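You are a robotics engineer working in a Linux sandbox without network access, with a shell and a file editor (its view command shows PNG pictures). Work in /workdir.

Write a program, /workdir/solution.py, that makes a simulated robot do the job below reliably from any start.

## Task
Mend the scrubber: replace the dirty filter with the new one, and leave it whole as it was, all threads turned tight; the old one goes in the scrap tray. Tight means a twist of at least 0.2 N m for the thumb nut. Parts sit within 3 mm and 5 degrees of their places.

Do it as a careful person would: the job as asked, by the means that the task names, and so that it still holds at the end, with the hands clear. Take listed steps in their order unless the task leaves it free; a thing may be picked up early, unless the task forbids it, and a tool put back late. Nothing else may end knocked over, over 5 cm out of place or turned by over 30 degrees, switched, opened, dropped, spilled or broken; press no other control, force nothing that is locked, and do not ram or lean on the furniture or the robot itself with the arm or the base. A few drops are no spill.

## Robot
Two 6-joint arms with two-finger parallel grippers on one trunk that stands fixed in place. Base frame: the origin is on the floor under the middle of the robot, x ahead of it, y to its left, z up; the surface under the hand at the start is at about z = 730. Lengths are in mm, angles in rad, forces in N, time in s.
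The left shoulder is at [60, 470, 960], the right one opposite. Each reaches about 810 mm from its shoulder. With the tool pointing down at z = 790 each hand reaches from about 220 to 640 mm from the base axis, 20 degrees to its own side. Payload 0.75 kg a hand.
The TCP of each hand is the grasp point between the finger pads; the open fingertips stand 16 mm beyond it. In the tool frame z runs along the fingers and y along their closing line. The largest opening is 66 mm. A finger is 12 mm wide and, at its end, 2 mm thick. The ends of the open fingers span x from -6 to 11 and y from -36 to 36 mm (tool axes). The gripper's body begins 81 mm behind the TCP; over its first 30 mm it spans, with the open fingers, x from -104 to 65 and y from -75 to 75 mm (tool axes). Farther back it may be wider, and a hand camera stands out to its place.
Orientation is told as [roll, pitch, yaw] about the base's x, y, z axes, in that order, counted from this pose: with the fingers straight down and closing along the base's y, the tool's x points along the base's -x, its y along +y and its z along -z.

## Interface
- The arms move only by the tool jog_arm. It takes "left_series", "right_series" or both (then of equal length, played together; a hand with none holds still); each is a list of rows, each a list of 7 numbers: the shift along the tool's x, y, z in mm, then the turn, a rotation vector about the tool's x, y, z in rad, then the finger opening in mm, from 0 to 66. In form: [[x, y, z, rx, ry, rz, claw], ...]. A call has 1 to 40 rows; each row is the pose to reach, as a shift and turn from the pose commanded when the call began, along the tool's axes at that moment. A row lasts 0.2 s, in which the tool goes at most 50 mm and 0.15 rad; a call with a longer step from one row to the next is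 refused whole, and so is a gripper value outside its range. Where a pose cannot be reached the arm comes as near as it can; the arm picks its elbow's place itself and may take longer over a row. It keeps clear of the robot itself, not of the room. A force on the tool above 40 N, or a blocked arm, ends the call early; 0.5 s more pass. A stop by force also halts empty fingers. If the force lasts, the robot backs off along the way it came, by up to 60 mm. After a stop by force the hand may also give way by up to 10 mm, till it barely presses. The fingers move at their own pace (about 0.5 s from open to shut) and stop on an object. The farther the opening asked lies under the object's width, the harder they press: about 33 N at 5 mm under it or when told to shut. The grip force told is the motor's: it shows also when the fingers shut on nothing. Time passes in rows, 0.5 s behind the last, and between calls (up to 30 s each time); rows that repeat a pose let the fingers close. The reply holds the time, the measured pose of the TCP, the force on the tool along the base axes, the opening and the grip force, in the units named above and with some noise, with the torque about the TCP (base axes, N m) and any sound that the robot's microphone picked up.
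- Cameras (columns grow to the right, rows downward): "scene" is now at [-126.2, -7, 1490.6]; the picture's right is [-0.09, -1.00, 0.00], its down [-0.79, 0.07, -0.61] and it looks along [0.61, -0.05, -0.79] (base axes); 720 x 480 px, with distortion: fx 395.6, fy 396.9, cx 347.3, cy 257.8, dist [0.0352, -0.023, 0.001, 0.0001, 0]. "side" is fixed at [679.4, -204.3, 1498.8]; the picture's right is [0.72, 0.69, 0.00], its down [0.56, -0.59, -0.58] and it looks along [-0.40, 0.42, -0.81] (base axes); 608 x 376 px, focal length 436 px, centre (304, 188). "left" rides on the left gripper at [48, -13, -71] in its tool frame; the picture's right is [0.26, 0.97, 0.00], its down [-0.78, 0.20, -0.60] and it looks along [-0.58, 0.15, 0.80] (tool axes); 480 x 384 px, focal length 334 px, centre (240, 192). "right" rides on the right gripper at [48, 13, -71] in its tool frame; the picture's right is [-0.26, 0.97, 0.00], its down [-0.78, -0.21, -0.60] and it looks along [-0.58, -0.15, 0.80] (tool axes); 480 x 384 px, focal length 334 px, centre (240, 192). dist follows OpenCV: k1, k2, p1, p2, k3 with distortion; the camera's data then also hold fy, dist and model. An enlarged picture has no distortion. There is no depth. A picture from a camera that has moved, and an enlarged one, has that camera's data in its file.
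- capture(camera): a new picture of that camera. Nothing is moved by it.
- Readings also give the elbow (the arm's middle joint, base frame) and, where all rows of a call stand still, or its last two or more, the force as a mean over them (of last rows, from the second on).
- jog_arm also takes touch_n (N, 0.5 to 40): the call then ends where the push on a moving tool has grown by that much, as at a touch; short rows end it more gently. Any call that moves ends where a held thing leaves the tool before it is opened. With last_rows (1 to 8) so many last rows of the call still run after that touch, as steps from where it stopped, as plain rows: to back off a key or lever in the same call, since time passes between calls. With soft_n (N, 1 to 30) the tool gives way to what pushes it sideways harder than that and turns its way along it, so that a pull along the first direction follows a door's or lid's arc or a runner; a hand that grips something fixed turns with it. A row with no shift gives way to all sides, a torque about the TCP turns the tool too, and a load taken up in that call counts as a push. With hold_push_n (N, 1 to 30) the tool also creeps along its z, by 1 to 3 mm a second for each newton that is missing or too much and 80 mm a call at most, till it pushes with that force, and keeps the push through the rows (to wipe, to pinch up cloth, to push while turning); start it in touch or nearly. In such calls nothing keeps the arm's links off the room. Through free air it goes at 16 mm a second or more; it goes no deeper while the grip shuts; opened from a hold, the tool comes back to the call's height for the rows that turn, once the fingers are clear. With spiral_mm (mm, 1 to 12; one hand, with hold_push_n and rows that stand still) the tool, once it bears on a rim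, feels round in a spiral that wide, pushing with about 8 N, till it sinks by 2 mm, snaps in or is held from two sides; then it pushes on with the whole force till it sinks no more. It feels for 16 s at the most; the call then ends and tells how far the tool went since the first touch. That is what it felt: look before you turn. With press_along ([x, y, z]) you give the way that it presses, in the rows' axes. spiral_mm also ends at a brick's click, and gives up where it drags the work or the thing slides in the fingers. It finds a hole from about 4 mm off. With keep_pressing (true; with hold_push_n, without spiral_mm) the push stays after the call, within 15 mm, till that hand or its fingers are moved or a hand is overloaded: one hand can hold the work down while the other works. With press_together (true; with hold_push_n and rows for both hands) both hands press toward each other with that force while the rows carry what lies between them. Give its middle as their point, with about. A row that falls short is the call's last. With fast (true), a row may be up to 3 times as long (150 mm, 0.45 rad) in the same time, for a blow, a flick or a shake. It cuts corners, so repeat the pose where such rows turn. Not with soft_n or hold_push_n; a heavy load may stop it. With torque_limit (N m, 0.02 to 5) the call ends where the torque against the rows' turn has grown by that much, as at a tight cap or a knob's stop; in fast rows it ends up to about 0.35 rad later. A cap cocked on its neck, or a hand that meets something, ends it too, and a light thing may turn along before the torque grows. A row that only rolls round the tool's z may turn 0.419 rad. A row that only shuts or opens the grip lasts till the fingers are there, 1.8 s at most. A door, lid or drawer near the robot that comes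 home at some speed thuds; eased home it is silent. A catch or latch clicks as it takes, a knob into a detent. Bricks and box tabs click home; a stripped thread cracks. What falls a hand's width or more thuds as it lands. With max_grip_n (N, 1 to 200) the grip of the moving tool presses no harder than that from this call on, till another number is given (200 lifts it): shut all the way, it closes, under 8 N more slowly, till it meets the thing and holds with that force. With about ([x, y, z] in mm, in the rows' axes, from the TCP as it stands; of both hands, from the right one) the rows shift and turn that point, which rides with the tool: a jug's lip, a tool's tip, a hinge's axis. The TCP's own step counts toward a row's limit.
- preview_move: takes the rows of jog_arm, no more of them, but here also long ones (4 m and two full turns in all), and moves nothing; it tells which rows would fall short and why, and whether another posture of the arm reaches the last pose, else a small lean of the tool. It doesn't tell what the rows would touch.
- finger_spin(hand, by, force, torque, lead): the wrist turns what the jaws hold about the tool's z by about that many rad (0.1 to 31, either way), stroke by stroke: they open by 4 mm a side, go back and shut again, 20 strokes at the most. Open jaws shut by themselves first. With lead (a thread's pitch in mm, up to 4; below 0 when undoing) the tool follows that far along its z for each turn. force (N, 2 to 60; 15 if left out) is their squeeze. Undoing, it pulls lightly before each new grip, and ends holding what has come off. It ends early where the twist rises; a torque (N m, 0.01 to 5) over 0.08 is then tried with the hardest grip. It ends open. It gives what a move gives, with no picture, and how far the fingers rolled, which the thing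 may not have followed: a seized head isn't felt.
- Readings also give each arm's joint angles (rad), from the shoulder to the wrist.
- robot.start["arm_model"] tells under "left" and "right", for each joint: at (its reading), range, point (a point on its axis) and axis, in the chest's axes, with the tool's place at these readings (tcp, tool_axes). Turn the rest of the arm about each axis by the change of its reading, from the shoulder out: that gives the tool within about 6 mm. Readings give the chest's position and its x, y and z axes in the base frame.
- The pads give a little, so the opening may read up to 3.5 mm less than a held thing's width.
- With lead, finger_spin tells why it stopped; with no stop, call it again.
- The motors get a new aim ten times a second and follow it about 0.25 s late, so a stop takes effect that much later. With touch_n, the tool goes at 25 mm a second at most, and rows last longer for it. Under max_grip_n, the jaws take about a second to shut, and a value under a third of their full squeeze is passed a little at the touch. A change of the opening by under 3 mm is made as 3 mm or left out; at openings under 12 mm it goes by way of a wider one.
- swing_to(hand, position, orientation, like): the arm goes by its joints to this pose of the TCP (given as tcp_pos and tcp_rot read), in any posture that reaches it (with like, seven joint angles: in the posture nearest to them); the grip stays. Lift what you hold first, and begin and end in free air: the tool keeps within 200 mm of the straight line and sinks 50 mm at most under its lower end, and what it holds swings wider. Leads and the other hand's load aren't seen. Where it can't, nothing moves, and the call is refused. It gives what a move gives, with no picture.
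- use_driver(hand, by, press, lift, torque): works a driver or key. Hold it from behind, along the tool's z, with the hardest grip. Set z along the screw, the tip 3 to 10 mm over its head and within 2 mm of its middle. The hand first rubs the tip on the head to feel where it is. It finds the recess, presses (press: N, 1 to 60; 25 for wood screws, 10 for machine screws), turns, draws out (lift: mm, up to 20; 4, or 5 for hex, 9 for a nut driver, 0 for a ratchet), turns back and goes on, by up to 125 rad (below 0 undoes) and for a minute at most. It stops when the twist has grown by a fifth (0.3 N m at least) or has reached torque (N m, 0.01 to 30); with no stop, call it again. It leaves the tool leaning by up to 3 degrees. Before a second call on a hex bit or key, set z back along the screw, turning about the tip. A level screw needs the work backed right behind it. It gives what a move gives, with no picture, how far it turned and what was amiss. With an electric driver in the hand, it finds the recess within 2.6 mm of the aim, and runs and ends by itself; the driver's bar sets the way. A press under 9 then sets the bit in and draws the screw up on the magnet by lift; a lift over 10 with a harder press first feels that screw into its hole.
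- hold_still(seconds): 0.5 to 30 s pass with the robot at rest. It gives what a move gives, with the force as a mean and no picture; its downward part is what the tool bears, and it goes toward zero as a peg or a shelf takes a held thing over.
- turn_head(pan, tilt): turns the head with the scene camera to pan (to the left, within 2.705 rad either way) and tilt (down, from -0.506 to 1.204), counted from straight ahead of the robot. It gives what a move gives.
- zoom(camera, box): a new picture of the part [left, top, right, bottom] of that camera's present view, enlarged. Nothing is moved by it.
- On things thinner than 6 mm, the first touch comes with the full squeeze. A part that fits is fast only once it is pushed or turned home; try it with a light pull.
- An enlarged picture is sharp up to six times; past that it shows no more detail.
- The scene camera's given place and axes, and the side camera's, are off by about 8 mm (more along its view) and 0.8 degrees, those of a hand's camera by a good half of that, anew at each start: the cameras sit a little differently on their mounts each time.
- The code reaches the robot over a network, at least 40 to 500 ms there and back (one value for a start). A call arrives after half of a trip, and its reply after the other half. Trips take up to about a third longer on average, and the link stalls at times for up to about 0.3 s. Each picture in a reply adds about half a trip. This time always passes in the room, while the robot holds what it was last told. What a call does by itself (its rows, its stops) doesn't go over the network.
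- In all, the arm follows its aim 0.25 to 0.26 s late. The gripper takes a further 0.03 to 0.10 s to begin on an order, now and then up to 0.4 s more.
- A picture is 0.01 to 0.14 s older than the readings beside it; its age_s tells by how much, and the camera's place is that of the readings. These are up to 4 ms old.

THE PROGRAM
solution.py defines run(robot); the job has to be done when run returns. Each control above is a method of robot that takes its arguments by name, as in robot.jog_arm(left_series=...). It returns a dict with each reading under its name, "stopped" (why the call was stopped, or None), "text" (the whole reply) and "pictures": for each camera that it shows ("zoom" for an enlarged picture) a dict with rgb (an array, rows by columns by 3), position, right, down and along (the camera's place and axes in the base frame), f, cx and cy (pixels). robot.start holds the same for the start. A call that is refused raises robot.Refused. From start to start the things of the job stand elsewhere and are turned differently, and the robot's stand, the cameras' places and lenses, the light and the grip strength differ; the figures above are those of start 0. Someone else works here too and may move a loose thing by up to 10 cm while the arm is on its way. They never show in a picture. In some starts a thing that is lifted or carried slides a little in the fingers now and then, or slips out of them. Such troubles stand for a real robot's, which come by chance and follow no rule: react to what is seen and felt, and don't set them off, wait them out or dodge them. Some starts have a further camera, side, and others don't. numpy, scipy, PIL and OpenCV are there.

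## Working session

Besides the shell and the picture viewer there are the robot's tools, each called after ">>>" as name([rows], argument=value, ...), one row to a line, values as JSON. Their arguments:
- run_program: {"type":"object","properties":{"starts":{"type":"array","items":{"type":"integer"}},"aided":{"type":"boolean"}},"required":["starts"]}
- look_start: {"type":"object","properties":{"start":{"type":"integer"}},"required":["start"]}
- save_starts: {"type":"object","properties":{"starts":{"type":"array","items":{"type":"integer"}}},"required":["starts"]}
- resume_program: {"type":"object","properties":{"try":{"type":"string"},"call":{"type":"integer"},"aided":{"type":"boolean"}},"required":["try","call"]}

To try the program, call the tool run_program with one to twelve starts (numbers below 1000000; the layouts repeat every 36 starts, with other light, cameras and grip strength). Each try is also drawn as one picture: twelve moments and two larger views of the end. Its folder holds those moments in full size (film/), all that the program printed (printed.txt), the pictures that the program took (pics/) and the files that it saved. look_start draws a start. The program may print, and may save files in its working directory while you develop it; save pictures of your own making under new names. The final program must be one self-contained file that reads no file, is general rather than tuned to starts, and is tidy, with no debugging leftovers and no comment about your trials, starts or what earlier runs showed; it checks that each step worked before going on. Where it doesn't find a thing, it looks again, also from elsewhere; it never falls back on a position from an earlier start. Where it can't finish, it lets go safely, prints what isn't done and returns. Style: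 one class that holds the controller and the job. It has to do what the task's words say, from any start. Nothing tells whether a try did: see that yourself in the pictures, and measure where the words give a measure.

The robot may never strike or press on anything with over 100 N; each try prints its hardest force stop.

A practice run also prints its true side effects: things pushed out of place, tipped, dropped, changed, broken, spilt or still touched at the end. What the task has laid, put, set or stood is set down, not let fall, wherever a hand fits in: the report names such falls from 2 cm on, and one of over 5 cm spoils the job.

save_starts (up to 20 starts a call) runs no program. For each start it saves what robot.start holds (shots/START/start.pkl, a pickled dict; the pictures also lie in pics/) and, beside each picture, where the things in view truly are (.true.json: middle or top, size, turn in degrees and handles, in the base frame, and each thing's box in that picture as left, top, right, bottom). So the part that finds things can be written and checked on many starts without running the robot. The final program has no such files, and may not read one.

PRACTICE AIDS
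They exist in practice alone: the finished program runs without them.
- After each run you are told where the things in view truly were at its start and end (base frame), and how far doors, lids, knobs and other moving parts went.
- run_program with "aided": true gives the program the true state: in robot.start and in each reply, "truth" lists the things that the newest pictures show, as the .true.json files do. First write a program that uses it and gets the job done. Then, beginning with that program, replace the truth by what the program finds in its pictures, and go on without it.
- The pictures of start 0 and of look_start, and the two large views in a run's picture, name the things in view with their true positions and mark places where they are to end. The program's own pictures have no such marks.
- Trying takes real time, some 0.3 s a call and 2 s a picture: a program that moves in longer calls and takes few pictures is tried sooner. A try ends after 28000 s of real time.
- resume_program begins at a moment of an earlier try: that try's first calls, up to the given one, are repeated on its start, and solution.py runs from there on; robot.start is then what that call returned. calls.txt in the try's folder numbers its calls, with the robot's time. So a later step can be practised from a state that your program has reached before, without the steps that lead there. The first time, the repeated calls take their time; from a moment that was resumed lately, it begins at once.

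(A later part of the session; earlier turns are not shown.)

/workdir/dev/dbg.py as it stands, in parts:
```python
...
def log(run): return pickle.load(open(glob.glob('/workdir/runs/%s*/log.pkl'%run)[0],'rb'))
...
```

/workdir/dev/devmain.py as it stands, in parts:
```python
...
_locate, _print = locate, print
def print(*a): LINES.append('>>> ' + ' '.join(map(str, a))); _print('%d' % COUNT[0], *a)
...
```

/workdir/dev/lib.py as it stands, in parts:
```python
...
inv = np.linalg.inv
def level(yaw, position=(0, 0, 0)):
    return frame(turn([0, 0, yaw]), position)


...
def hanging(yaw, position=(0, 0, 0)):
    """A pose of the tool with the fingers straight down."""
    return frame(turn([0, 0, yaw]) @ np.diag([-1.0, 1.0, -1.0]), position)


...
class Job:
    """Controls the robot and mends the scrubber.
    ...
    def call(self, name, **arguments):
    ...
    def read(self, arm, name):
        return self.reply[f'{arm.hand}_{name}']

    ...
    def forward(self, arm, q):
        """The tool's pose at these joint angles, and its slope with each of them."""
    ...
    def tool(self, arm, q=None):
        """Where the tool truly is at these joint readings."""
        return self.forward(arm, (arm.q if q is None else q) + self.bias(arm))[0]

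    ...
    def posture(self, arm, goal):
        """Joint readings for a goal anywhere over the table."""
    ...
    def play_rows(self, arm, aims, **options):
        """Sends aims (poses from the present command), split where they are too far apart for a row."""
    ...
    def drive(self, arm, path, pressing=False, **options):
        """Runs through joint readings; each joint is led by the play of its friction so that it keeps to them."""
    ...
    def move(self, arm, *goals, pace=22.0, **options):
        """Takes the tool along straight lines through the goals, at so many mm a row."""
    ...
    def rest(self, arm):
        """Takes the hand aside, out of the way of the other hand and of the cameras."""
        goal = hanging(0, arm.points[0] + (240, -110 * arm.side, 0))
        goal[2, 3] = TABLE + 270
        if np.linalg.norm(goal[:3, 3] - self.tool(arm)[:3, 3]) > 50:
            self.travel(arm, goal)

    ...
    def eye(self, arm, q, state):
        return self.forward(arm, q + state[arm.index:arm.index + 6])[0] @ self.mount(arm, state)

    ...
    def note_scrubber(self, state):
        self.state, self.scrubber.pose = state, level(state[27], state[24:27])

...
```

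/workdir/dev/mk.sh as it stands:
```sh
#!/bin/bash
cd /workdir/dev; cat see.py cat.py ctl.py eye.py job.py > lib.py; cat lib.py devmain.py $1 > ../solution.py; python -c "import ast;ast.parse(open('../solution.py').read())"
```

>>> run_program(starts=[75,72,79,100], aided=true)

```text
start 75: the program ran to its end; ended at 361 s after 164 calls; force stops 0; side effects: none; picture: runs/014_start75/film.png
truly, at the start (base frame, mm): filter middle [490.0, -89.0, 748.0], turned 74.0 degrees; carbon cartridge middle [430.0, 35.0, 796.0], turned -90.0 degrees; scrubber fan middle [430.0, 35.0, 815.0], turned -90.0 degrees; thumb nut middle [430.0, 71.0, 829.0], turned -90.0 degrees; thumb nut middle [430.0, -1.0, 829.0], turned -90.0 degrees; dirty filter middle [430.0, 35.0, 776.0], turned -90.0 degrees; scrap top [450.0, 200.0, 743.0], turned -90.0 degrees; pump spray bottle middle [340.0, 317.0, 785.0], turned -90.0 degrees; scrap tray middle [450.0, 200.0, 751.0], turned -90.0 degrees; air scrubber base middle [430.0, 35.0, 785.0], turned -90.0 degrees; adhesive cap middle [272.0, 315.0, 742.0], turned -90.0 degrees; bed adhesive stick middle [340.0, 383.0, 773.0], turned -90.0 degrees; cleaning caddy middle [375.0, -321.0, 747.0], turned -90.0 degrees; air scrubber project board middle [495.0, 35.0, 737.0], turned -90.0 degrees; spray cap middle [272.0, 375.0, 743.0], turned -90.0 degrees; round dusting brush middle [552.0, -265.0, 773.0], turned -90.0 degrees
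truly, at the end (base frame, mm): filter middle [490.0, -89.0, 748.0], turned 74.0 degrees; carbon cartridge middle [431.0, 37.0, 799.0], turned -91.0 degrees; scrubber fan middle [431.0, 38.0, 818.0], turned -91.0 degrees; thumb nut middle [292.0, 68.0, 745.0], turned 109.0 degrees; thumb nut middle [430.0, 4.0, 841.0], turned 56.0 degrees; dirty filter middle [430.0, 36.0, 779.0], turned -91.0 degrees; scrap top [450.0, 200.0, 743.0], turned -90.0 degrees; pump spray bottle middle [340.0, 317.0, 785.0], turned -90.0 degrees; bed adhesive stick middle [340.0, 383.0, 773.0], turned -90.0 degrees; spray cap middle [272.0, 375.0, 743.0], turned -90.0 degrees; adhesive cap middle [272.0, 315.0, 742.0], turned -90.0 degrees; cleaning caddy middle [375.0, -321.0, 747.0], turned -90.0 degrees; yellow cloth middle [479.0, 415.0, 756.0], its own corners [[490.0, 419.0, 735.0], [581.0, 361.0, 772.0], [542.0, 378.0, 764.0], [406.0, 457.0, 731.0]], 22% lying open; switch lead plug middle [326.0, -547.0, 735.0], turned 180.0 degrees; fan lead plug middle [238.0, -539.0, 735.0], turned 180.0 degrees; motor lead plug middle [438.0, -507.0, 735.0], turned -90.0 degrees
149 Trying again: the left hand was stopped.
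164 Stopped because the scrubber does not look as it should. Not done: take off the right nut; take off the fan; take off the cartridge; lay the dirty filter in the scrap tray; fit the new filter; fit the cartridge; fit the fan; tighten the left nut; tighten the right nut; check the work.
164 t 360.4 cpu 12

start 72: the program ran to its end; ended at 428 s after 190 calls; force stops 0; side effects: none; picture: runs/014_start72/film.png
truly, at the start (base frame, mm): filter middle [361.0, -36.0, 748.0], turned -140.0 degrees; carbon cartridge middle [380.0, 85.0, 796.0], turned -90.0 degrees; scrubber fan middle [380.0, 85.0, 815.0], turned -90.0 degrees; thumb nut middle [380.0, 121.0, 829.0], turned -90.0 degrees; thumb nut middle [380.0, 49.0, 829.0], turned -90.0 degrees; dirty filter middle [380.0, 85.0, 776.0], turned -90.0 degrees; scrap top [400.0, 250.0, 743.0], turned -90.0 degrees; air scrubber base middle [380.0, 85.0, 785.0], turned -90.0 degrees; scrap tray middle [400.0, 250.0, 751.0], turned -90.0 degrees; pump spray bottle middle [290.0, 367.0, 785.0], turned -90.0 degrees; air scrubber project board middle [445.0, 85.0, 737.0], turned -90.0 degrees; adhesive cap middle [222.0, 365.0, 742.0], turned -90.0 degrees; bed adhesive stick middle [290.0, 433.0, 773.0], turned -90.0 degrees; cleaning caddy middle [325.0, -271.0, 747.0], turned -90.0 degrees; round dusting brush middle [502.0, -215.0, 773.0], turned -90.0 degrees; scrubber leaflet middle [624.0, 85.0, 872.0], turned -90.0 degrees
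truly, at the end (base frame, mm): filter middle [361.0, -36.0, 748.0], turned -140.0 degrees; carbon cartridge middle [379.0, 86.0, 796.0], turned -90.0 degrees; scrubber fan middle [380.0, 86.0, 815.0], turned -90.0 degrees; thumb nut middle [246.0, 114.0, 745.0], turned 97.0 degrees; thumb nut middle [288.0, 116.0, 745.0], turned 16.0 degrees; dirty filter middle [379.0, 86.0, 776.0], turned -90.0 degrees; scrap top [400.0, 250.0, 743.0], turned -90.0 degrees; pump spray bottle middle [290.0, 367.0, 785.0], turned -90.0 degrees; bed adhesive stick middle [290.0, 433.0, 773.0], turned -90.0 degrees; adhesive cap middle [222.0, 365.0, 742.0], turned -90.0 degrees; spray cap middle [222.0, 425.0, 743.0], turned -90.0 degrees; cleaning caddy middle [325.0, -271.0, 747.0], turned -90.0 degrees; scrap tray middle [400.0, 250.0, 751.0], turned -90.0 degrees; switch lead plug middle [276.0, -497.0, 735.0], turned -180.0 degrees; motor lead plug middle [388.0, -457.0, 735.0], turned -90.0 degrees; yellow cloth middle [428.0, 465.0, 756.0], its own corners [[440.0, 469.0, 735.0], [531.0, 411.0, 772.0], [492.0, 428.0, 764.0], [355.0, 507.0, 731.0]], 22% lying open
157 Trying again: the fan slipped out of the hand.
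190 Stopped because the fan was not found. Not done: take off the fan; take off the cartridge; lay the dirty filter in the scrap tray; fit the new filter; fit the cartridge; fit the fan; tighten the left nut; tighten the right nut; check the work.
190 t 427.4 cpu 19

start 79: the program ran to its end; ended at 441 s after 173 calls; force stops 0; side effects: af base was pushed out of place; picture: runs/014_start79/film.png
truly, at the start (base frame, mm): filter middle [530.0, -10.0, 748.0], turned 97.0 degrees; carbon cartridge middle [430.0, 35.0, 796.0], turned -90.0 degrees; scrubber fan middle [430.0, 35.0, 815.0], turned -90.0 degrees; thumb nut middle [430.0, 71.0, 829.0], turned -90.0 degrees; thumb nut middle [430.0, -1.0, 829.0], turned -90.0 degrees; dirty filter middle [430.0, 35.0, 776.0], turned -90.0 degrees; scrap top [450.0, 200.0, 743.0], turned -90.0 degrees; pump spray bottle middle [340.0, 317.0, 785.0], turned -90.0 degrees; bed adhesive stick middle [340.0, 383.0, 773.0], turned -90.0 degrees; yellow cloth middle [479.0, 415.0, 756.0], its own corners [[490.0, 419.0, 735.0], [581.0, 361.0, 772.0], [542.0, 378.0, 764.0], [406.0, 457.0, 731.0]], 22% lying open; scrap tray middle [450.0, 200.0, 751.0], turned -90.0 degrees; rag tray middle [510.0, 387.0, 747.0], turned -90.0 degrees; adhesive cap middle [272.0, 315.0, 742.0], turned -90.0 degrees; air scrubber base middle [430.0, 35.0, 785.0], turned -90.0 degrees; spray cap middle [272.0, 375.0, 743.0], turned -90.0 degrees; air scrubber project board middle [495.0, 35.0, 737.0], turned -90.0 degrees
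truly, at the end (base frame, mm): filter middle [551.0, -30.0, 748.0], turned 90.0 degrees; carbon cartridge middle [486.0, 21.0, 806.0], turned -129.0 degrees; scrubber fan middle [481.0, 26.0, 824.0], turned -129.0 degrees; thumb nut middle [295.0, 67.0, 745.0], turned 108.0 degrees; thumb nut middle [455.0, 0.0, 839.0], turned -172.0 degrees; dirty filter middle [492.0, 17.0, 787.0], turned -129.0 degrees; scrap top [450.0, 200.0, 743.0], turned -90.0 degrees; pump spray bottle middle [340.0, 317.0, 785.0], turned -90.0 degrees; bed adhesive stick middle [340.0, 383.0, 773.0], turned -90.0 degrees; spray cap middle [272.0, 375.0, 743.0], turned -90.0 degrees; adhesive cap middle [272.0, 315.0, 742.0], turned -90.0 degrees; cleaning caddy middle [375.0, -321.0, 747.0], turned -90.0 degrees; yellow cloth middle [479.0, 415.0, 756.0], its own corners [[490.0, 419.0, 735.0], [581.0, 361.0, 772.0], [542.0, 378.0, 764.0], [406.0, 457.0, 731.0]], 22% lying open; switch lead plug middle [326.0, -547.0, 735.0], turned 180.0 degrees; fan lead plug middle [238.0, -539.0, 735.0], turned 180.0 degrees; motor lead plug middle [438.0, -507.0, 735.0], turned -90.0 degrees
100 Trying again: the right nut is not on its stud.
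110 Trying again: the right nut is no longer where it was.
120 Trying again: the right nut is no longer where it was.
130 Trying again: the right nut is no longer where it was.
140 Trying again: the right nut is no longer where it was.
150 Trying again: the right nut is no longer where it was.
160 Trying again: the right nut is no longer where it was.
170 Trying again: the right nut is no longer where it was.
173 Stopped because it went wrong too often. Not done: take off the right nut; take off the fan; take off the cartridge; lay the dirty filter in the scrap tray; fit the new filter; fit the cartridge; fit the fan; tighten the left nut; tighten the right nut; check the work.
173 t 440.4 cpu 44

start 100: the program ran to its end; ended at 432 s after 207 calls; force stops 0; side effects: none; picture: runs/014_start100/film.png
truly, at the start (base frame, mm): filter middle [506.0, -44.0, 748.0], turned 81.0 degrees; carbon cartridge middle [480.0, 85.0, 796.0], turned -90.0 degrees; scrubber fan middle [480.0, 85.0, 815.0], turned -90.0 degrees; thumb nut middle [480.0, 121.0, 829.0], turned -90.0 degrees; thumb nut middle [480.0, 49.0, 829.0], turned -90.0 degrees; dirty filter middle [480.0, 85.0, 776.0], turned -90.0 degrees; scrap top [500.0, 250.0, 743.0], turned -90.0 degrees; air scrubber base middle [480.0, 85.0, 785.0], turned -90.0 degrees; cleaning caddy middle [425.0, -271.0, 747.0], turned -90.0 degrees; air scrubber project board middle [545.0, 85.0, 737.0], turned -90.0 degrees; round dusting brush middle [602.0, -215.0, 773.0], turned -90.0 degrees; pump spray bottle middle [390.0, 367.0, 785.0], turned -90.0 degrees; adhesive cap middle [322.0, 365.0, 742.0], turned -90.0 degrees; scrap tray middle [500.0, 250.0, 751.0], turned -90.0 degrees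; bed adhesive stick middle [390.0, 433.0, 773.0], turned -90.0 degrees; spray cap middle [322.0, 425.0, 743.0], turned -90.0 degrees
truly, at the end (base frame, mm): filter middle [506.0, -44.0, 748.0], turned 81.0 degrees; carbon cartridge middle [480.0, 85.0, 796.0], turned -90.0 degrees; scrubber fan middle [480.0, 85.0, 815.0], turned -90.0 degrees; thumb nut middle [345.0, 117.0, 745.0], turned 95.0 degrees; thumb nut middle [480.0, 49.0, 829.0], turned -90.0 degrees; dirty filter middle [480.0, 85.0, 776.0], turned -90.0 degrees; scrap top [500.0, 250.0, 743.0], turned -90.0 degrees; pump spray bottle middle [390.0, 367.0, 785.0], turned -90.0 degrees; adhesive cap middle [322.0, 365.0, 742.0], turned -90.0 degrees; bed adhesive stick middle [390.0, 433.0, 773.0], turned -90.0 degrees; spray cap middle [322.0, 425.0, 743.0], turned -90.0 degrees; fan lead plug middle [288.0, -489.0, 735.0], turned 180.0 degrees; motor lead plug middle [332.0, -513.0, 735.0], turned 180.0 degrees; switch lead plug middle [376.0, -497.0, 735.0], turned 180.0 degrees; cleaning caddy middle [425.0, -271.0, 747.0], turned -90.0 degrees; motor lead plug middle [488.0, -457.0, 735.0], turned -90.0 degrees
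85 Trying again: the right nut is not on its stud.
102 Trying again: the right nut is no longer where it was.
119 Trying again: the right nut is no longer where it was.
136 Trying again: the right nut is no longer where it was.
153 Trying again: the right nut is no longer where it was.
170 Trying again: the right nut is no longer where it was.
187 Trying again: the right nut is no longer where it was.
204 Trying again: the right nut is no longer where it was.
207 Stopped because it went wrong too often. Not done: take off the right nut; take off the fan; take off the cartridge; lay the dirty filter in the scrap tray; fit the new filter; fit the cartridge; fit the fan; tighten the left nut; tighten the right nut; check the work.
207 t 432.3 cpu 42
```

```bash
cd /workdir/runs; cat > ../dev/tr.sh <<'E'
#!/bin/bash
# tr.sh run from to : trace lines between call numbers
awk -v a=$2 -v b=$3 '{ if ($1 ~ /^[0-9]+$/) c=$1; if (c>=a && c<=b) print }' /workdir/runs/$1*/trace.txt | sed 's/  */ /g; s/\[ /[/g; s/ \]/]/g' | cut -c1-${4:-170}
E
chmod +x ../dev/tr.sh; ../dev/tr.sh 014_start75 0 22; echo; ../dev/tr.sh 014_start75 80 156
```

```text
0 t0 TRUE base 430,35,785,-90,0; tray 450,200,751,-90,0; fan 430,35,815,-90,0; cart 430,35,796,-90,0; old 430,35,776,-90,0; new 490,-89,748,74,0; nut 430,71,829,-90,0 430
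0 t0 ===== 0 find the scrubber
5 t8 spots scrubber 0.31 [430.2 27.7 737.3] y90 t0.0; 0.10 [603.7 -88.4 737.9] y90 t0.0; 0.06 [582.7 -48.9 738.8] y-2 t0.0; 0.04 [577.9 -141.8 738.6] y163 t0.0
7 t14 sight left True #4 0.66 [0.7 -2. -0.2 -1.2 -0.8 -2.1] s1 [431.8 35.7 738.9] -90.8 [8 2 -1 -26 -3 33] 
9 t19 sight left True #5 0.75 [0.5 -0.7 0.1 0. -0.4 0.1] s1 [431.4 36.1 739.1] -90.6 [9 5 -8 -30 2 37] 
11 t23 sight left True #6 0.66 [-0.4 -0.1 0.4 -0.2 -0. 0.] s1 [431.5 36.3 739.2] -90.5 [10 5 -7 -30 1 38] 
14 t33 sight right True #7 0.67 [0.2 6.3 -3.7 3.2 -1. 2.2] s3 [429.6 34.8 739.1] -90.7 [-24 -6 1 53 26 22] 
16 t36 sight right True #8 0.73 [1. -0.6 -1.3 -0.3 -0.4 -0.1] s3 [430.6 35.7 739.2] -90.8 [-23 -3 -6 48 26 22] 
18 t41 spots scrubber 0.31 [430.1 27.8 737.5] y-90 t0.0; 0.08 [562.9 -87.6 739.2] y-91 t0.0
19 t41 spots scrubber 0.21 [420.2 31.8 735.2] y-90 t0.0; 0.07 [561.7 -175.7 739.7] y-89 t0.0
19 t41 ===== 1 take off the left nut
21 t51 settle 1 True [-0.8 0. 0.8 -0. 0.1 0.3]
22 t51 sight left True #13 0.64 [0.6 -0.2 -0.4 0.1 -0.1 0.] s1 [430.4 35.3 738.8] -90.6 [12 4 -6 -30 0 39] 

82 t182 look left left nut True #30 0.50 [-0.7 0.3 0.3 -0.3 -0.5 0.] [293.2 68.7 738.3] y-1 t0.0
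82 t182 ===== 2 take off the right nut
85 t194 settle 2 True [0.1 1.1 0.1 0.4 0.3 0.]
86 t194 sight left True #31 0.78 [0.3 0.7 -0.3 0. 0.1 0.1] s1 [430.4 35.1 739.5] -90.4 [12 4 -8 -29 3 43] 
88 t197 settle 2 True [-0.5 -0.5 0.5 -0. 0.1 0.1]
90 t200 TRUE nut 430,-1,829,-39,0
90 t200 roll J7 -1.867 gap 24.5 33.2 F [1.6, -2.4, 10.0] M -0.07 [431.5 -0.5 845.2]
92 t206 TRUE nut 430,-1,830,-143,0
92 t206 roll J7 2.731 gap 25.2 8.7 F [3.3, -4.8, 5.8] M -0.03 [430.7 -0.9 839.7]
94 t209 rise 0.47 exp 0.87 #32 0.49 [0.3 0.5 -0.4 0.1 -0. -0.]
96 t212 settle 2 True [0. -0.2 0.2 -0.1 0.1 0.2]
97 t218 TRUE nut 429,-1,832,170,0
97 t218 roll J7 2.744 gap 24.8 9.2 F [-3.6, 5.6, -0.2] M -0.07 [429.3 -0.4 840.9]
99 t222 rise 1.51 exp 1.63 #33 0.48 [0.7 -0.3 -0.1 0. 0.1 -0.]
100 t223 settle 1 True [-0.7 -0.5 0.4 -0.1 0.1 0.5]
102 t230 TRUE nut 430,-1,832,122,0
102 t230 roll J7 2.728 gap 25.2 9.4 F [1.8, -3.4, 0.1] M -0.03 [430.8 -1.1 844.9]
104 t233 rise 1.89 exp 2.46 #34 0.52 [0.3 0.1 -0.6 0.2 -0.1 -0.]
107 t238 settle 3 True [-0.5 -0.4 0.4 0.1 0. -0.]
109 t244 TRUE base 430,35,787,-90,1; nut 430,0,834,72,1
109 t244 roll J7 2.735 gap 25.2 9.8 F [-4.0, 5.2, -0.2] M -0.01 [430.5 -0.1 844.6]
110 t248 TRUE base 430,34,785,-90,0; nut 430,-2,833,73,0
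111 t248 rise 2.65 exp 3.17 #35 0.58 [0.8 -0. -0.5 0. -0.1 -0.]
114 t253 settle 3 True [0.2 -0.6 1.5 0. 0.1 -0.3]
116 t259 TRUE nut 430,0,835,24,1
116 t259 roll J7 2.735 gap 25.5 8.2 F [-5.9, 7.0, 0.5] M -0.02 [430.2 1. 844.5]
117 t263 TRUE nut 430,-2,834,24,0
118 t263 rise 3.7 exp 3.88 #36 0.49 [0.6 0.3 -0.2 0.1 0.1 -0.]
128 t276 settle 10 False [-0.4 0.5 -1.8 0.2 0.3 -0.2]
129 t281 TRUE nut 430,-2,834,-23,0
129 t281 roll J7 2.740 gap 25.9 9.3 F [3.2, -3.5, 6.8] M -0.03 [430.2 -1.4 846.4]
131 t285 rise 5.37 exp 4.70 #37 0.53 [0.9 0.3 0.7 -0.2 0.2 -0.]
140 t298 settle 9 True [-0.8 0.5 -2. 0.4 0.3 -0.2]
141 t303 TRUE nut 430,-1,835,-82,0
141 t303 roll J7 2.752 gap 25.2 9.1 F [0.5, -1.4, 1.4] M 0.0 [430.7 -0.4 841.4]
143 t307 rise 5.72 exp 5.78 #38 0.55 [0.5 0.4 -0.1 -0.1 0. -0.]
148 t314 settle 5 True [-0.7 0.6 0.2 0.2 0.4 -0.2]
149 t320 STOP row 15 (left hand): the held thing left the tool
149 t320 TRUE base 427,39,791,-90,5; fan 426,42,821,-91,5; cart 426,40,802,-91,5; old 427,39,782,-92,5; nut 425,7,844,56,5
>>> Trying again: the left hand was stopped.
150 t321 TRUE base 430,37,789,-91,3; fan 431,38,818,-91,3; cart 431,37,799,-91,3; old 430,36,779,-91,3; nut 430,4,841,56,3
151 t324 move [428.3 -6.1 895.1] [1.1 -1.7 2.7 1.1 0.9 0.] [-0.1, -0.7, -3.2]
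151 t324 ===== 2 take off the right nut
156 t339 settle 3 True [-0.9 0.3 0.6 1.2 0.8 0.1]
```

```bash
cd /workdir/runs; ../dev/tr.sh 014_start79 78 102; echo; ../dev/tr.sh 014_start100 66 92; echo;  ../dev/tr.sh 014_start72 148 165
```

```text
79 t182 look left left nut True #30 0.49 [-0.1 -0.2 0.7 0. 0.1 -0.] [295.3 63.2 738.6] y0 t0.0
79 t182 ===== 2 take off the right nut
82 t194 settle 2 True [-0.1 -0.3 0.1 0.3 0.4 0.1]
83 t194 sight left True #31 0.70 [2.8 1.8 3.1 0.6 -0.5 -0.] s29 [432.1 32.9 734.7] -89.8 [26 51 -65 -87 46 -75] 
93 t209 settle 10 False [0.9 -1.3 9.9 -0.1 -0. -0.1]
94 t211 TRUE base 429,35,789,-90,0; fan 429,35,819,-89,0; cart 429,35,800,-90,0; old 429,35,780,-90,0; nut 429,-1,833,-39,0
94 t211 roll J7 -1.869 gap 24.6 32.4 F [-15.0, 16.7, 1.6] M -0.04 [431.5 -0.1 834.9]
95 t212 TRUE base 430,35,785,-90,0; fan 430,36,815,-90,0; cart 430,36,796,-90,0; old 430,36,776,-90,0; nut 430,-1,829,-39,0
96 t220 TRUE base 427,29,791,-83,0; fan 426,30,821,-83,0; cart 427,30,802,-83,0; old 426,30,782,-83,0; nut 432,-6,836,-156,0
96 t220 roll J7 2.722 gap 25.3 8.5 F [-4.2, 3.9, 21.4] M -0.25 [431.2 -2.7 837.1]
97 t224 TRUE base 466,-16,815,-142,36; fan 453,-28,839,-142,36; cart 461,-21,823,-143,36; old 470,-13,807,-143,36; new 551,-30,748,90,0; nut 423,-51,831,166,36
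98 t224 TRUE base 460,-22,817,-145,43; fan 444,-35,838,-145,43; cart 454,-27,824,-146,43; old 465,-18,809,-146,43; nut 414,-55,826,161,43
98 t224 rise None exp 0.87 #32 0.12 [0.2 0.3 -2.6 -0. 0. 0.]
99 t224 TRUE nut 412,-55,824,159,44
99 t224 sight left False #33 0.12 [1. 6.7 -1.7 -0.7 0.2 0.6] s102 [432.1 32.9 734.7] -89.8 [26 51 -65 -87 46 -75] 
100 t224 rise None exp 0.87 #34 0.12 [1.3 0.3 -3.5 -0. 0.1 0.]
>>> Trying again: the right nut is not on its stud.
102 t231 TRUE base 489,18,796,-129,20; fan 481,26,824,-129,20; cart 486,21,806,-129,20; old 492,17,787,-129,20; nut 455,0,839,-172,20
102 t231 move [428.9 1.4 851.9] [-11.9 -13.3 19.8 -1. 0.9 -1.9] [3.4, -4.2, -0.5]
102 t231 ===== 2 take off the right nut

66 t148 TRUE nut 345,115,777,96,1
66 t148 settle 1 True [0.5 0.2 -0.5 -0.3 -0.1 -0.6]
67 t152 STOP row 16 (left hand): touch
67 t152 TRUE nut 345,117,746,95,0
67 t152 move press [346.8 119.1 759.9] [-0.6 -1.6 -7.6 -0.3 -0.2 -0.1] [-1.8, 1.5, -0.8]
70 t154 look left left nut True #30 0.56 [0.2 0.6 -1.1 0.2 -0. -0.] [346.4 119.8 738.6] y0 t0.0
70 t154 ===== 2 take off the right nut
72 t164 settle 1 True [-1.4 -0.9 1.9 -0.1 0.4 0.2]
73 t164 sight left True #31 0.79 [0.4 0.2 0.2 0.1 0.1 0.1] s1 [481.6 87.5 738.9] -89.8 [18 2 1 -60 -8 38] 
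83 t176 settle 10 False [-0.8 0.2 -6.2 0.3 0.3 -0.5]
85 t179 roll J7 -1.850 gap 0.0 20.3 F [-7.1, 7.0, -1.1] M 0.03 [483. 50.5 852.2]
>>> Trying again: the right nut is not on its stud.
87 t183 move [483.9 51.2 900.8] [-0.7 -0.7 -8.6 1.3 1.4 -0.1] [-2.9, 2.9, -1.8]
87 t183 ===== 2 take off the right nut
90 t188 spots right nut 
90 t188 spots right nut 
92 t192 spots right nut 

149 t343 sight left True #49 0.78 [-0.7 -0.1 -0.2 -0. 0.7 -0.2] s3 [378.8 87.9 739.8] -90.3 [20 3 -9 -64 21 -56] 
150 t346 settle 1 True [0.1 0.6 0.9 0.3 -0.1 0.1]
151 t346 sight left True #50 0.77 [-0.6 -0.3 -0.2 -0.1 0.5 0.] s2 [378.8 87.8 739.9] -90.3 [19 3 -9 -63 20 -56] 
152 t348 settle 1 True [-0.4 -0.6 -0.9 0. 0. 0.2]
153 t349 roll J7 -0.642 gap 52.9 32.4 F [-0.9, 1.3, 8.5] M -0.02 [379.5 85.7 830.1]
154 t349 hold fan True #51 0.77 [-0.3 0.6 -0.3 -0. 0.3 0.3] [0.7 -0.1 -0.7 -0.2 0.3 0.3]
155 t352 TRUE fan 379,85,824,-90,0
155 t352 move [377.7 85.6 839.5] [1.2 -0.1 4.7 -0.4 -0.1 -0.4] [1.0, -1.4, -4.1]
156 t354 TRUE fan 379,86,838,-90,0
156 t354 move [378.1 86.6 853.] [0.8 -1. 0.4 -0.4 -0.2 0.1] [-0.3, 0.4, -4.3]
157 t356 STOP row 6 (left hand): the held thing left the tool
157 t356 TRUE fan 380,86,815,-90,0
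>>> Trying again: the fan slipped out of the hand.
159 t361 move [379. 86.2 905.] [1.2 -1.7 6. -0.6 -0.5 -0.2] [-0.4, 1.1, -2.8]
159 t361 ===== 3 take off the fan
162 t364 spots fan 0.16 [432.8 100.4 739.9] y-91 t0.0
164 t370 look left fan False #53 0.18 [20.9 24.1 7. -1.6 -0.1 0.5] [432.8 100.4 739.9] y-91 t0.0
165 t370 look left fan False #54 0.57 [2.9 -12.2 5. -68.1 0. 1.] [432.8 100.4 739.9] y-91 t0.0
165 t370 spots fan 
```

```bash
cd /workdir/dev && cat > raw.py <<'E'
from dbg import *
import sys
run,a,b=sys.argv[1],int(sys.argv[2]),int(sys.argv[3]); off=int(sys.argv[4]) if len(sys.argv)>4 else 0
L=[l for l in log(run) if l[0]!='fit']
for i,(n,arg,r) in enumerate(L,1+off):
    if a<=i<=b and n=='jog_arm':
        h='left' if 'left_series' in arg else 'right'; rows=arg[h+'_series']
        extra=[l for l in r['text'].split('\n') if not l.startswith(('left_','right_','time','chest','head','left joints','right joints'))]
        print(i,len(rows),np.round(rows[-1][:3],1),np.round(np.array(rows[-1][3:6])*1000),'q',r[h+'_joint angles'],r[h+'_tcp_pos'],r[h+'_wrist_force'],' | '.join(extra)[:200])
E
python raw.py 014_start79 80 96; echo; python raw.py 014_start100 71 85; python - <<'E'
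from dbg import *
for run in ('014_start79','014_start100','014_start75'):
    d=pickle.load(open(sorted(glob.glob('../runs/%s/ck_1_*'%run))[0],'rb'))[1]; a=d['left']; print(a.straight,a.limits[1:3].tolist())
E
```

```text
80 39 [-124.4  -93.5  -58.6] [  -35.    25. -2490.] q [0.876, 1.133, 0.0, 0.298, 0.096, 1.667, -2.747] [431.0, -4.9, 876.2] [-4.1, 4.6, 0.4] 
81 3 [-0.1 -0.  15.9] [15. -1.  4.] q [0.881, 1.182, 0.0, 0.22, 0.084, 1.684, -2.747] [433.2, -8.6, 870.6] [-0.6, 0.5, 2.3] 
82 3 [-2.4 -4.7  5. ] [  2. -24.  -5.] q [0.878, 1.15, 0.0, 0.305, 0.086, 1.649, -2.751] [432.1, -5.0, 863.3] [-0.5, 0.6, 1.9] 
84 3 [3.4 1.  9. ] [-5. 11. -2.] q [0.878, 1.178, 0.0, 0.223, 0.087, 1.672, -2.749] [436.0, -9.4, 871.4] [-1.3, 1.1, 3.1] 
85 4 [-4.8 -0.4 19.2] [  9. -23.  -1.] q [0.878, 1.162, 0.0, 0.353, 0.089, 1.597, -2.751] [432.7, -6.0, 842.7] [4.2, -2.0, 15.7] 
86 3 [  2.4   3.4 -27.2] [-10.  34.   5.] q [0.88, 1.147, 0.0, 0.347, 0.086, 1.618, -2.751] [431.7, -5.3, 853.2] [-4.7, 6.2, -0.6] 
87 3 [ 3.4  1.4 -0. ] [-8. 17. -1.] q [0.88, 1.154, 0.0, 0.368, 0.084, 1.581, -2.749] [433.3, -7.6, 843.2] [0.5, -0.8, -1.4] 
88 3 [-1.  -1.8 -7.3] [-1. -5. -2.] q [0.88, 1.143, 0.0, 0.342, 0.084, 1.616, -2.752] [432.6, -6.6, 857.5] [-4.4, 6.0, -1.1] 
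89 3 [-2.  -3.6 28.1] [ 10. -29.  -7.] q [0.878, 1.147, 0.0, 0.309, 0.089, 1.618, -2.749] [435.4, -10.4, 865.4] [-9.3, 11.8, 3.6] 
90 3 [-4.7 -4.7 12.8] [ 20. -29.  -2.] q [0.878, 1.157, 0.0, 0.363, 0.087, 1.581, -2.754] [433.7, -7.7, 842.5] [7.2, -10.1, 15.2] 
91 3 [  3.1   4.2 -31.7] [-16.  40.  -5.] q [0.878, 1.155, 0.0, 0.335, 0.084, 1.625, -2.744] [432.0, -4.6, 851.9] [-2.3, 3.0, -0.2] 
92 2 [ 3.8  3.  -0.2] [-14.  20.  13.] q [0.878, 1.145, 0.0, 0.288, 0.084, 1.628, -2.749] [437.2, -10.6, 872.1] [-4.2, 4.2, 2.6] 
93 4 [-12.8  -8.2  43. ] [ 29. -80.  -7.] q [0.878, 1.155, 0.0, 0.368, 0.086, 1.588, -2.749] [432.3, -6.0, 842.2] [2.6, -3.0, 23.9] 
94 4 [0. 0. 0.] [   0.    0. -899.] q [0.876, 1.155, 0.0, 0.353, 0.087, 1.609, -1.869] [432.5, -4.0, 846.5] [-15.0, 16.7, 1.6] 
95 1 [0. 0. 0.] [0. 0. 0.] q [0.876, 1.152, 0.0, 0.374, 0.087, 1.59, -1.857] [432.5, -4.5, 842.2] [3.1, -3.3, 24.8] 
96 13 [0. 0. 0.] [   0.    0. 1676.] q [0.878, 1.155, 0.0, 0.346, 0.091, 1.606, 2.723] [432.4, -6.7, 848.9] [-4.2, 3.9, 21.4] 

71 37 [-131.6  -71.4  -68.1] [  -37.    22. -2740.] q [0.763, 1.136, 0.0, 0.293, 0.068, 1.719, -2.752] [478.8, 50.6, 875.6] [-4.7, 3.5, 0.3] 
72 3 [ 4.  -0.5 -5.6] [-4. 42. -7.] q [0.763, 1.091, 0.0, 0.442, 0.054, 1.611, -2.754] [481.2, 52.4, 858.3] [9.7, -9.4, -0.7] 
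74 3 [-5.9  1.2 33.2] [ 10. -48.  -3.] q [0.764, 1.117, 0.0, 0.419, 0.061, 1.621, -2.751] [479.1, 51.5, 849.0] [-6.3, 7.1, 0.2] 
75 3 [ 0.9 -0.1  2. ] [ 0.  2. -1.] q [0.764, 1.133, 0.0, 0.417, 0.061, 1.609, -2.742] [479.6, 50.2, 840.2] [4.8, -3.1, 2.4] 
76 3 [  2.5  -1.1 -29. ] [-8. 34. 10.] q [0.763, 1.122, 0.0, 0.405, 0.061, 1.634, -2.752] [479.4, 51.9, 849.4] [-1.3, 1.4, -3.0] 
77 2 [1.7 3.2 3.2] [-7. 22.  1.] q [0.763, 1.086, 0.0, 0.485, 0.056, 1.562, -2.752] [482.3, 50.7, 848.6] [10.4, -9.7, -0.5] 
78 2 [-6.6 -1.6 22.7] [ 12. -52.  -3.] q [0.764, 1.084, 0.0, 0.485, 0.059, 1.576, -2.756] [479.9, 51.8, 848.7] [3.2, -2.6, 1.4] 
79 3 [2.  1.  1.8] [-5.  9. -9.] q [0.766, 1.107, 0.0, 0.454, 0.061, 1.583, -2.745] [480.2, 49.0, 845.0] [4.2, -2.4, 0.4] 
80 3 [-1.4 -3.8 -0.2] [  6. -12.   6.] q [0.766, 1.107, 0.0, 0.461, 0.061, 1.592, -2.752] [478.1, 51.3, 842.9] [-6.7, 6.3, -0.7] 
81 3 [  5.7   2.9 -26.8] [-20.  52.  -1.] q [0.764, 1.105, 0.0, 0.44, 0.061, 1.593, -2.752] [481.2, 49.5, 849.7] [-2.0, 2.2, -3.3] 
82 3 [-7.  -4.9 26. ] [ 23. -53.  -4.] q [0.764, 1.098, 0.0, 0.487, 0.061, 1.569, -2.758] [478.9, 51.9, 840.1] [9.8, -11.2, 5.3] 
83 3 [  3.9   3.2 -28.9] [-18.  46.  -8.] q [0.763, 1.087, 0.0, 0.466, 0.059, 1.585, -2.742] [480.9, 50.9, 852.7] [9.7, -9.1, -0.1] 
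84 1 [-3.  -2.5 18.9] [ 12. -29.  -2.] q [0.763, 1.086, 0.0, 0.454, 0.059, 1.593, -2.742] [481.3, 50.3, 857.0] [-6.3, 6.4, 0.1] 
85 4 [0. 0. 0.] [   0.    0. -892.] q [0.763, 1.11, 0.0, 0.417, 0.059, 1.616, -1.85] [481.5, 50.5, 854.0] [-7.1, 7.0, -1.1] 
0.19586398372614 [[-1.81514, 1.22173], [0.03491, 3.10669]]
0.1961380224604521 [[-1.81514, 1.22173], [0.03491, 3.10669]]
0.19588166719970745 [[-1.81514, 1.22173], [0.03491, 3.10669]]
```

```bash
cd /workdir/dev && cat > e8.py <<'E'


def run(robot):
    j = Job(robot); a = j.left
    j.note_scrubber(np.r_[np.zeros(24), 430, 35, 739, -np.pi / 2])
    def show(tag): _print(tag, np.round(a.q[1:3] * 1e3).astype(int), int(a.q[4] * 1e3), j.read(a, 'tcp_pos'), j.read(a, 'wrist_force')[0], 't%.1f' % j.reply['time'])
    def send(dq, rows=1, hold=0):
        global C
        new = C + dq
        p = inv(j.forward(a, C)[0])
        j.play_rows(a, [p @ j.forward(a, C + dq * (i + 1) / rows)[0] for i in range(rows)] + [p @ j.forward(a, new)[0]] * hold); C = new
    global C
    j.rest(j.right)
    q = j.posture(a, hanging(-0.9, (400, 30, 900))); j.move(a, j.tool(a, q)); show('far')
    C = a.aim.copy(); _print('aim', np.round(C * 1e3))
    for b in (0.30, 0.20, 0.14):
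        e = a.straight + b - C[2]
        send(np.array([0, -e / 2, e, 0, -e / 2, 0]), 4); _print('aim', np.round(C * 1e3)); show('b%.2f' % b)
        for k in range(3): send(np.zeros(6)); show(' row')
        j.call('hold_still', seconds=2); show(' still')
        send(np.zeros(6), 10); show(' 10 rows')
        for k in (1, -1): j.play_rows(a, [level(k * 0.4 * (i + 1)) for i in range(5)]); show(' roll')
        for d in (0.03, -0.03): send(np.eye(6)[1] * d, 2); show(' J2 %+.2f' % d)
E
./mk.sh e8.py
```

```text
(no output)
```

>>> run_program(starts=[100])

```text
start 100: the program ran to its end; ended at 52 s after 32 calls; force stops 0; side effects: none; picture: runs/015_start100/film.png
truly, at the start (base frame, mm): filter middle [506.0, -44.0, 748.0], turned 81.0 degrees; carbon cartridge middle [480.0, 85.0, 796.0], turned -90.0 degrees; scrubber fan middle [480.0, 85.0, 815.0], turned -90.0 degrees; thumb nut middle [480.0, 121.0, 829.0], turned -90.0 degrees; thumb nut middle [480.0, 49.0, 829.0], turned -90.0 degrees; dirty filter middle [480.0, 85.0, 776.0], turned -90.0 degrees; scrap top [500.0, 250.0, 743.0], turned -90.0 degrees; air scrubber base middle [480.0, 85.0, 785.0], turned -90.0 degrees; cleaning caddy middle [425.0, -271.0, 747.0], turned -90.0 degrees; air scrubber project board middle [545.0, 85.0, 737.0], turned -90.0 degrees; round dusting brush middle [602.0, -215.0, 773.0], turned -90.0 degrees; pump spray bottle middle [390.0, 367.0, 785.0], turned -90.0 degrees; adhesive cap middle [322.0, 365.0, 742.0], turned -90.0 degrees; scrap tray middle [500.0, 250.0, 751.0], turned -90.0 degrees; bed adhesive stick middle [390.0, 433.0, 773.0], turned -90.0 degrees; spray cap middle [322.0, 425.0, 743.0], turned -90.0 degrees
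truly, at the end (base frame, mm): filter middle [506.0, -44.0, 748.0], turned 81.0 degrees; carbon cartridge middle [480.0, 85.0, 796.0], turned -90.0 degrees; scrubber fan middle [480.0, 85.0, 815.0], turned -90.0 degrees; thumb nut middle [480.0, 121.0, 829.0], turned -90.0 degrees; thumb nut middle [480.0, 49.0, 829.0], turned -90.0 degrees; dirty filter middle [480.0, 85.0, 776.0], turned -90.0 degrees; scrap top [500.0, 250.0, 743.0], turned -90.0 degrees; air scrubber base middle [480.0, 85.0, 785.0], turned -90.0 degrees; air scrubber project board middle [545.0, 85.0, 737.0], turned -90.0 degrees; scrap tray middle [500.0, 250.0, 751.0], turned -90.0 degrees; fan lead plug middle [288.0, -489.0, 735.0], turned 180.0 degrees; round dusting brush middle [602.0, -215.0, 773.0], turned -90.0 degrees; motor lead plug middle [332.0, -513.0, 735.0], turned 180.0 degrees; cleaning caddy middle [425.0, -271.0, 747.0], turned -90.0 degrees; switch lead plug middle [376.0, -497.0, 735.0], turned 180.0 degrees; scrubber leaflet middle [724.0, 85.0, 872.0], turned -90.0 degrees
far [815 859] 1485 [399.0, 31.7, 891.8] -5.5 t7.0
aim [ 915.  835.  854.   -0. 1490.    7.]
aim [ 915. 1014.  496.   -0. 1668.    7.]
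b0.30 [1002  487] 1670 [414.7, 10.8, 895.7] -7.2 t8.4
 row [1003  483] 1673 [414.8, 10.8, 896.6] -6.5 t9.3
 row [1004  482] 1674 [414.8, 10.7, 896.7] -6.3 t10.1
 row [1004  482] 1674 [414.8, 10.5, 896.7] -6.4 t10.9
 still [1005  480] 1673 [414.6, 10.1, 896.8] -5.5 t13.6
 10 rows [1005  478] 1675 [414.6, 9.9, 896.8] -3.9 t16.2
 roll [1022  459] 1683 [415.1, 10.1, 892.7] 4.4 t17.8
 roll [1023  449] 1696 [414.4, 10.4, 895.5] -6.6 t19.6
 J2 +0.03 [1039  469] 1682 [413.5, 12.0, 880.2] -8.0 t20.6
 J2 -0.03 [1041  475] 1676 [412.8, 11.6, 877.2] 4.2 t21.9
aim [ 915. 1064.  396.   -0. 1718.    7.]
b0.20 [1068  353] 1741 [416.3, 7.2, 897.3] -6.1 t23.3
 row [1069  351] 1742 [416.3, 7.2, 897.4] -6.1 t24.1
 row [1070  349] 1743 [416.4, 7.1, 897.5] -5.3 t24.9
 row [1070  349] 1743 [416.4, 7.0, 897.5] -3.8 t25.8
 still [1071  346] 1743 [416.6, 6.9, 897.6] -4.4 t28.4
 10 rows [1071  346] 1743 [416.6, 6.8, 897.5] -3.0 t31.0
 roll [1086  325] 1752 [417.4, 7.0, 894.9] 2.8 t32.9
 roll [1088  363] 1731 [416.3, 8.2, 882.8] 1.9 t34.7
 J2 +0.03 [1090  366] 1734 [414.9, 9.0, 880.4] -6.8 t35.7
 J2 -0.03 [1091  323] 1757 [416.7, 7.5, 892.8] -2.1 t36.7
aim [ 915. 1094.  336.   -0. 1748.    7.]
b0.14 [1120  249] 1791 [417.9, 5.9, 897.4] -3.3 t38.3
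 row [1121  246] 1793 [417.9, 5.9, 897.5] -2.1 t39.1
 row [1121  246] 1793 [418.0, 5.9, 897.5] -1.6 t39.9
 row [1122  244] 1794 [418.0, 5.8, 897.6] -1.4 t40.8
 still [1123  243] 1794 [418.1, 5.7, 897.6] -1.4 t43.4
 10 rows [1124  241] 1794 [418.2, 5.7, 897.6] -2.5 t46.0
 roll [1117  257] 1785 [418.3, 5.8, 897.1] 1.5 t47.6
 roll [1115  295] 1768 [417.3, 7.6, 886.7] -2.1 t49.4
 J2 +0.03 [1150  246] 1795 [416.5, 7.9, 880.7] -1.2 t50.5
 J2 -0.03 [1150  244] 1796 [416.5, 7.7, 881.1] -0.3 t51.5
```

```bash
cd /workdir/dev && cat > e9.py <<'E'


def run(robot):
    j = Job(robot); a = j.left
    j.note_scrubber(np.r_[np.zeros(24), 430, 35, 739, -np.pi / 2])
    def show(tag):
        pose, J = j.forward(a, a.q); tau = J.T @ np.r_[np.array(j.read(a, 'wrist_force')) / 1000, j.read(a, 'moment')]
        _print(tag, *np.round(a.q[[1, 2, 4, 5]] * 1e3).astype(int), 'z', j.read(a, 'tcp_pos')[2], 'r %.2f' % (75.6 * (a.q[2] - a.straight) ** 2), 'tau', *np.round(tau[[1, 2, 4]], 2))
    def rows(rs): j.call('jog_arm', left_series=[[*map(float, r), 66] for r in rs])
    j.rest(j.right)
    q = j.posture(a, hanging(-0.9, (400, 30, 900))); j.move(a, j.tool(a, q))
    e = a.straight + 0.28 - a.q[2]
    j.drive(a, [a.q + np.array([0, -e / 2, e, 0, -e / 2, 0]) * t for t in (0.3, 0.6, 0.9, 1)]); show('start')
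    for s in (1, -1):
        for k in range(5): rows([[0, 0, 0, 0, 0, 0.4 * s]]); show('one row %d' % s)
    for n in (6, 24):
        for s in (1, -1, -1, 1, 1, -1): rows([[0, 0, 0, 0, 0, 2.4 * s * (i + 1) / n] for i in range(n)]); show('%d rows %d' % (n, s))
    for s in (1, -1):
        for k in range(7): rows([[0, 0, 0, 0, 0, 0.0]][:0] + [[0, 0, 2 * s, 0, 0, 0]]); show('z %d' % s)
    for s in (1, -1):
        for k in range(7): rows([[0.3 * s, 0, 0, 0, 0, 0]]); show('x %d' % s)
    for s in (1, -1):
        r = j.call('finger_spin', hand='left', by=2.0 * s, force=10); show('spin'); _print(r['text'].split('\n')[-1][:200])
E
./mk.sh e9.py
```

```text
(no output)
```

>>> run_program(starts=[100], aided=true)

```text
start 100: the program ran to its end; ended at 93 s after 55 calls; force stops 0; side effects: none; picture: runs/016_start100/film.png
truly, at the start (base frame, mm): filter middle [506.0, -44.0, 748.0], turned 81.0 degrees; carbon cartridge middle [480.0, 85.0, 796.0], turned -90.0 degrees; scrubber fan middle [480.0, 85.0, 815.0], turned -90.0 degrees; thumb nut middle [480.0, 121.0, 829.0], turned -90.0 degrees; thumb nut middle [480.0, 49.0, 829.0], turned -90.0 degrees; dirty filter middle [480.0, 85.0, 776.0], turned -90.0 degrees; scrap top [500.0, 250.0, 743.0], turned -90.0 degrees; air scrubber base middle [480.0, 85.0, 785.0], turned -90.0 degrees; cleaning caddy middle [425.0, -271.0, 747.0], turned -90.0 degrees; air scrubber project board middle [545.0, 85.0, 737.0], turned -90.0 degrees; round dusting brush middle [602.0, -215.0, 773.0], turned -90.0 degrees; pump spray bottle middle [390.0, 367.0, 785.0], turned -90.0 degrees; adhesive cap middle [322.0, 365.0, 742.0], turned -90.0 degrees; scrap tray middle [500.0, 250.0, 751.0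], turned -90.0 degrees; bed adhesive stick middle [390.0, 433.0, 773.0], turned -90.0 degrees; spray cap middle [322.0, 425.0, 743.0], turned -90.0 degrees
truly, at the end (base frame, mm): filter middle [506.0, -44.0, 748.0], turned 81.0 degrees; carbon cartridge middle [480.0, 85.0, 796.0], turned -90.0 degrees; scrubber fan middle [480.0, 85.0, 815.0], turned -90.0 degrees; thumb nut middle [480.0, 121.0, 829.0], turned -90.0 degrees; thumb nut middle [480.0, 49.0, 829.0], turned -90.0 degrees; dirty filter middle [480.0, 85.0, 776.0], turned -90.0 degrees; scrap top [500.0, 250.0, 743.0], turned -90.0 degrees; air scrubber base middle [480.0, 85.0, 785.0], turned -90.0 degrees; air scrubber project board middle [545.0, 85.0, 737.0], turned -90.0 degrees; scrap tray middle [500.0, 250.0, 751.0], turned -90.0 degrees; fan lead plug middle [288.0, -489.0, 735.0], turned 180.0 degrees; motor lead plug middle [332.0, -513.0, 735.0], turned 180.0 degrees; round dusting brush middle [602.0, -215.0, 773.0], turned -90.0 degrees; switch lead plug middle [376.0, -497.0, 735.0], turned 180.0 degrees; cleaning caddy middle [425.0, -271.0, 747.0], turned -90.0 degrees; scrubber leaflet middle [724.0, 85.0, 872.0], turned -90.0 degrees
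1042 449 1688 -2379 z 884.4 r 4.83 tau 0.44 0.34 0.13
6 rows -1 1040 428 1707 5 z 891.6 r 4.06 tau 1.11 1.5 1.37
6 rows -1 1040 424 1702 2398 z 892.3 r 3.94 tau 0.29 0.5 0.51
6 rows 1 1044 403 1719 19 z 896.6 r 3.24 tau 0.9 1.8 2.04
6 rows 1 1054 431 1703 -2379 z 882.7 r 4.18 tau 0.34 -0.07 -0.36
6 rows -1 1053 443 1693 -2 z 879.7 r 4.61 tau -0.63 -1.69 -1.99
24 rows 1 1051 448 1687 -2381 z 879.3 r 4.81 tau -1.36 -2.23 -2.21
24 rows -1 1049 436 1696 7 z 884.1 r 4.35 tau -0.12 -0.33 -0.43
24 rows -1 1047 442 1695 2402 z 883.2 r 4.57 tau -0.27 -0.58 -0.61
24 rows 1 1048 438 1699 16 z 883.7 r 4.43 tau 1.29 1.3 0.93
24 rows 1 1046 445 1696 -2382 z 882.8 r 4.69 tau 1.62 1.23 0.56
24 rows -1 1052 421 1707 3 z 886.3 r 3.83 tau 0.1 -0.09 -0.19
z 1 1052 436 1696 7 z 882.0 r 4.36 tau -0.97 -1.62 -1.63
z 1 1052 438 1695 7 z 881.6 r 4.42 tau 1.1 0.93 0.54
z 1 1052 438 1688 7 z 881.2 r 4.43 tau -1.26 -1.68 -1.51
z 1 1053 456 1676 7 z 875.8 r 5.09 tau -0.82 -1.73 -1.86
z 1 1054 464 1669 7 z 873.0 r 5.41 tau -1.24 -2.01 -1.94
z 1 1054 482 1656 7 z 867.2 r 6.18 tau -1.39 -2.34 -2.26
z 1 1054 496 1646 7 z 863.1 r 6.80 tau -1.05 -2.3 -2.41
z -1 1054 496 1648 7 z 863.3 r 6.82 tau 0.26 -0.66 -1.14
z -1 1053 497 1653 7 z 863.6 r 6.86 tau 1.43 0.77 0.02
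z -1 1051 480 1665 9 z 869.8 r 6.10 tau 1.58 1.12 0.41
z -1 1050 466 1676 9 z 874.5 r 5.49 tau 1.03 0.65 0.16
z -1 1049 457 1683 9 z 878.0 r 5.15 tau 1.57 1.53 1.02
z -1 1048 456 1684 9 z 878.4 r 5.10 tau 0.81 0.73 0.42
z -1 1048 445 1695 9 z 881.7 r 4.68 tau 1.55 0.85 0.09
x 1 1048 445 1695 9 z 881.9 r 4.67 tau 0.4 -0.12 -0.47
x 1 1049 445 1695 9 z 881.4 r 4.67 tau -1.08 -1.76 -1.74
x 1 1048 458 1686 9 z 877.7 r 5.20 tau 0.32 -0.17 -0.5
x 1 1048 459 1686 9 z 877.9 r 5.23 tau 0.0 -0.46 -0.7
x 1 1047 459 1686 9 z 878.2 r 5.22 tau 0.02 -0.58 -0.87
x 1 1048 469 1682 9 z 874.7 r 5.61 tau -1.0 -2.36 -2.61
x 1 1043 480 1677 9 z 874.6 r 6.10 tau -1.1 -2.65 -2.9
x -1 1042 482 1676 9 z 874.8 r 6.17 tau -0.0 -0.6 -0.86
x -1 1040 474 1680 9 z 877.7 r 5.86 tau 1.62 1.36 0.71
x -1 1040 473 1681 9 z 878.1 r 5.79 tau 1.47 1.01 0.34
x -1 1039 471 1682 9 z 879.3 r 5.70 tau 1.99 1.79 1.06
x -1 1038 456 1689 8 z 884.7 r 5.10 tau 2.22 2.16 1.44
x -1 1038 452 1691 9 z 885.7 r 4.95 tau 1.59 1.67 1.21
x -1 1038 450 1692 9 z 886.0 r 4.89 tau 1.3 1.56 1.29
spin 1037 443 1698 9 z 888.6 r 4.62 tau 1.64 1.76 1.33
stopped: the jaws are shut, and hold nothing
spin 1037 442 1698 9 z 889.1 r 4.58 tau 0.97 1.24 1.07
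stopped: the jaws are shut, and hold nothing
```

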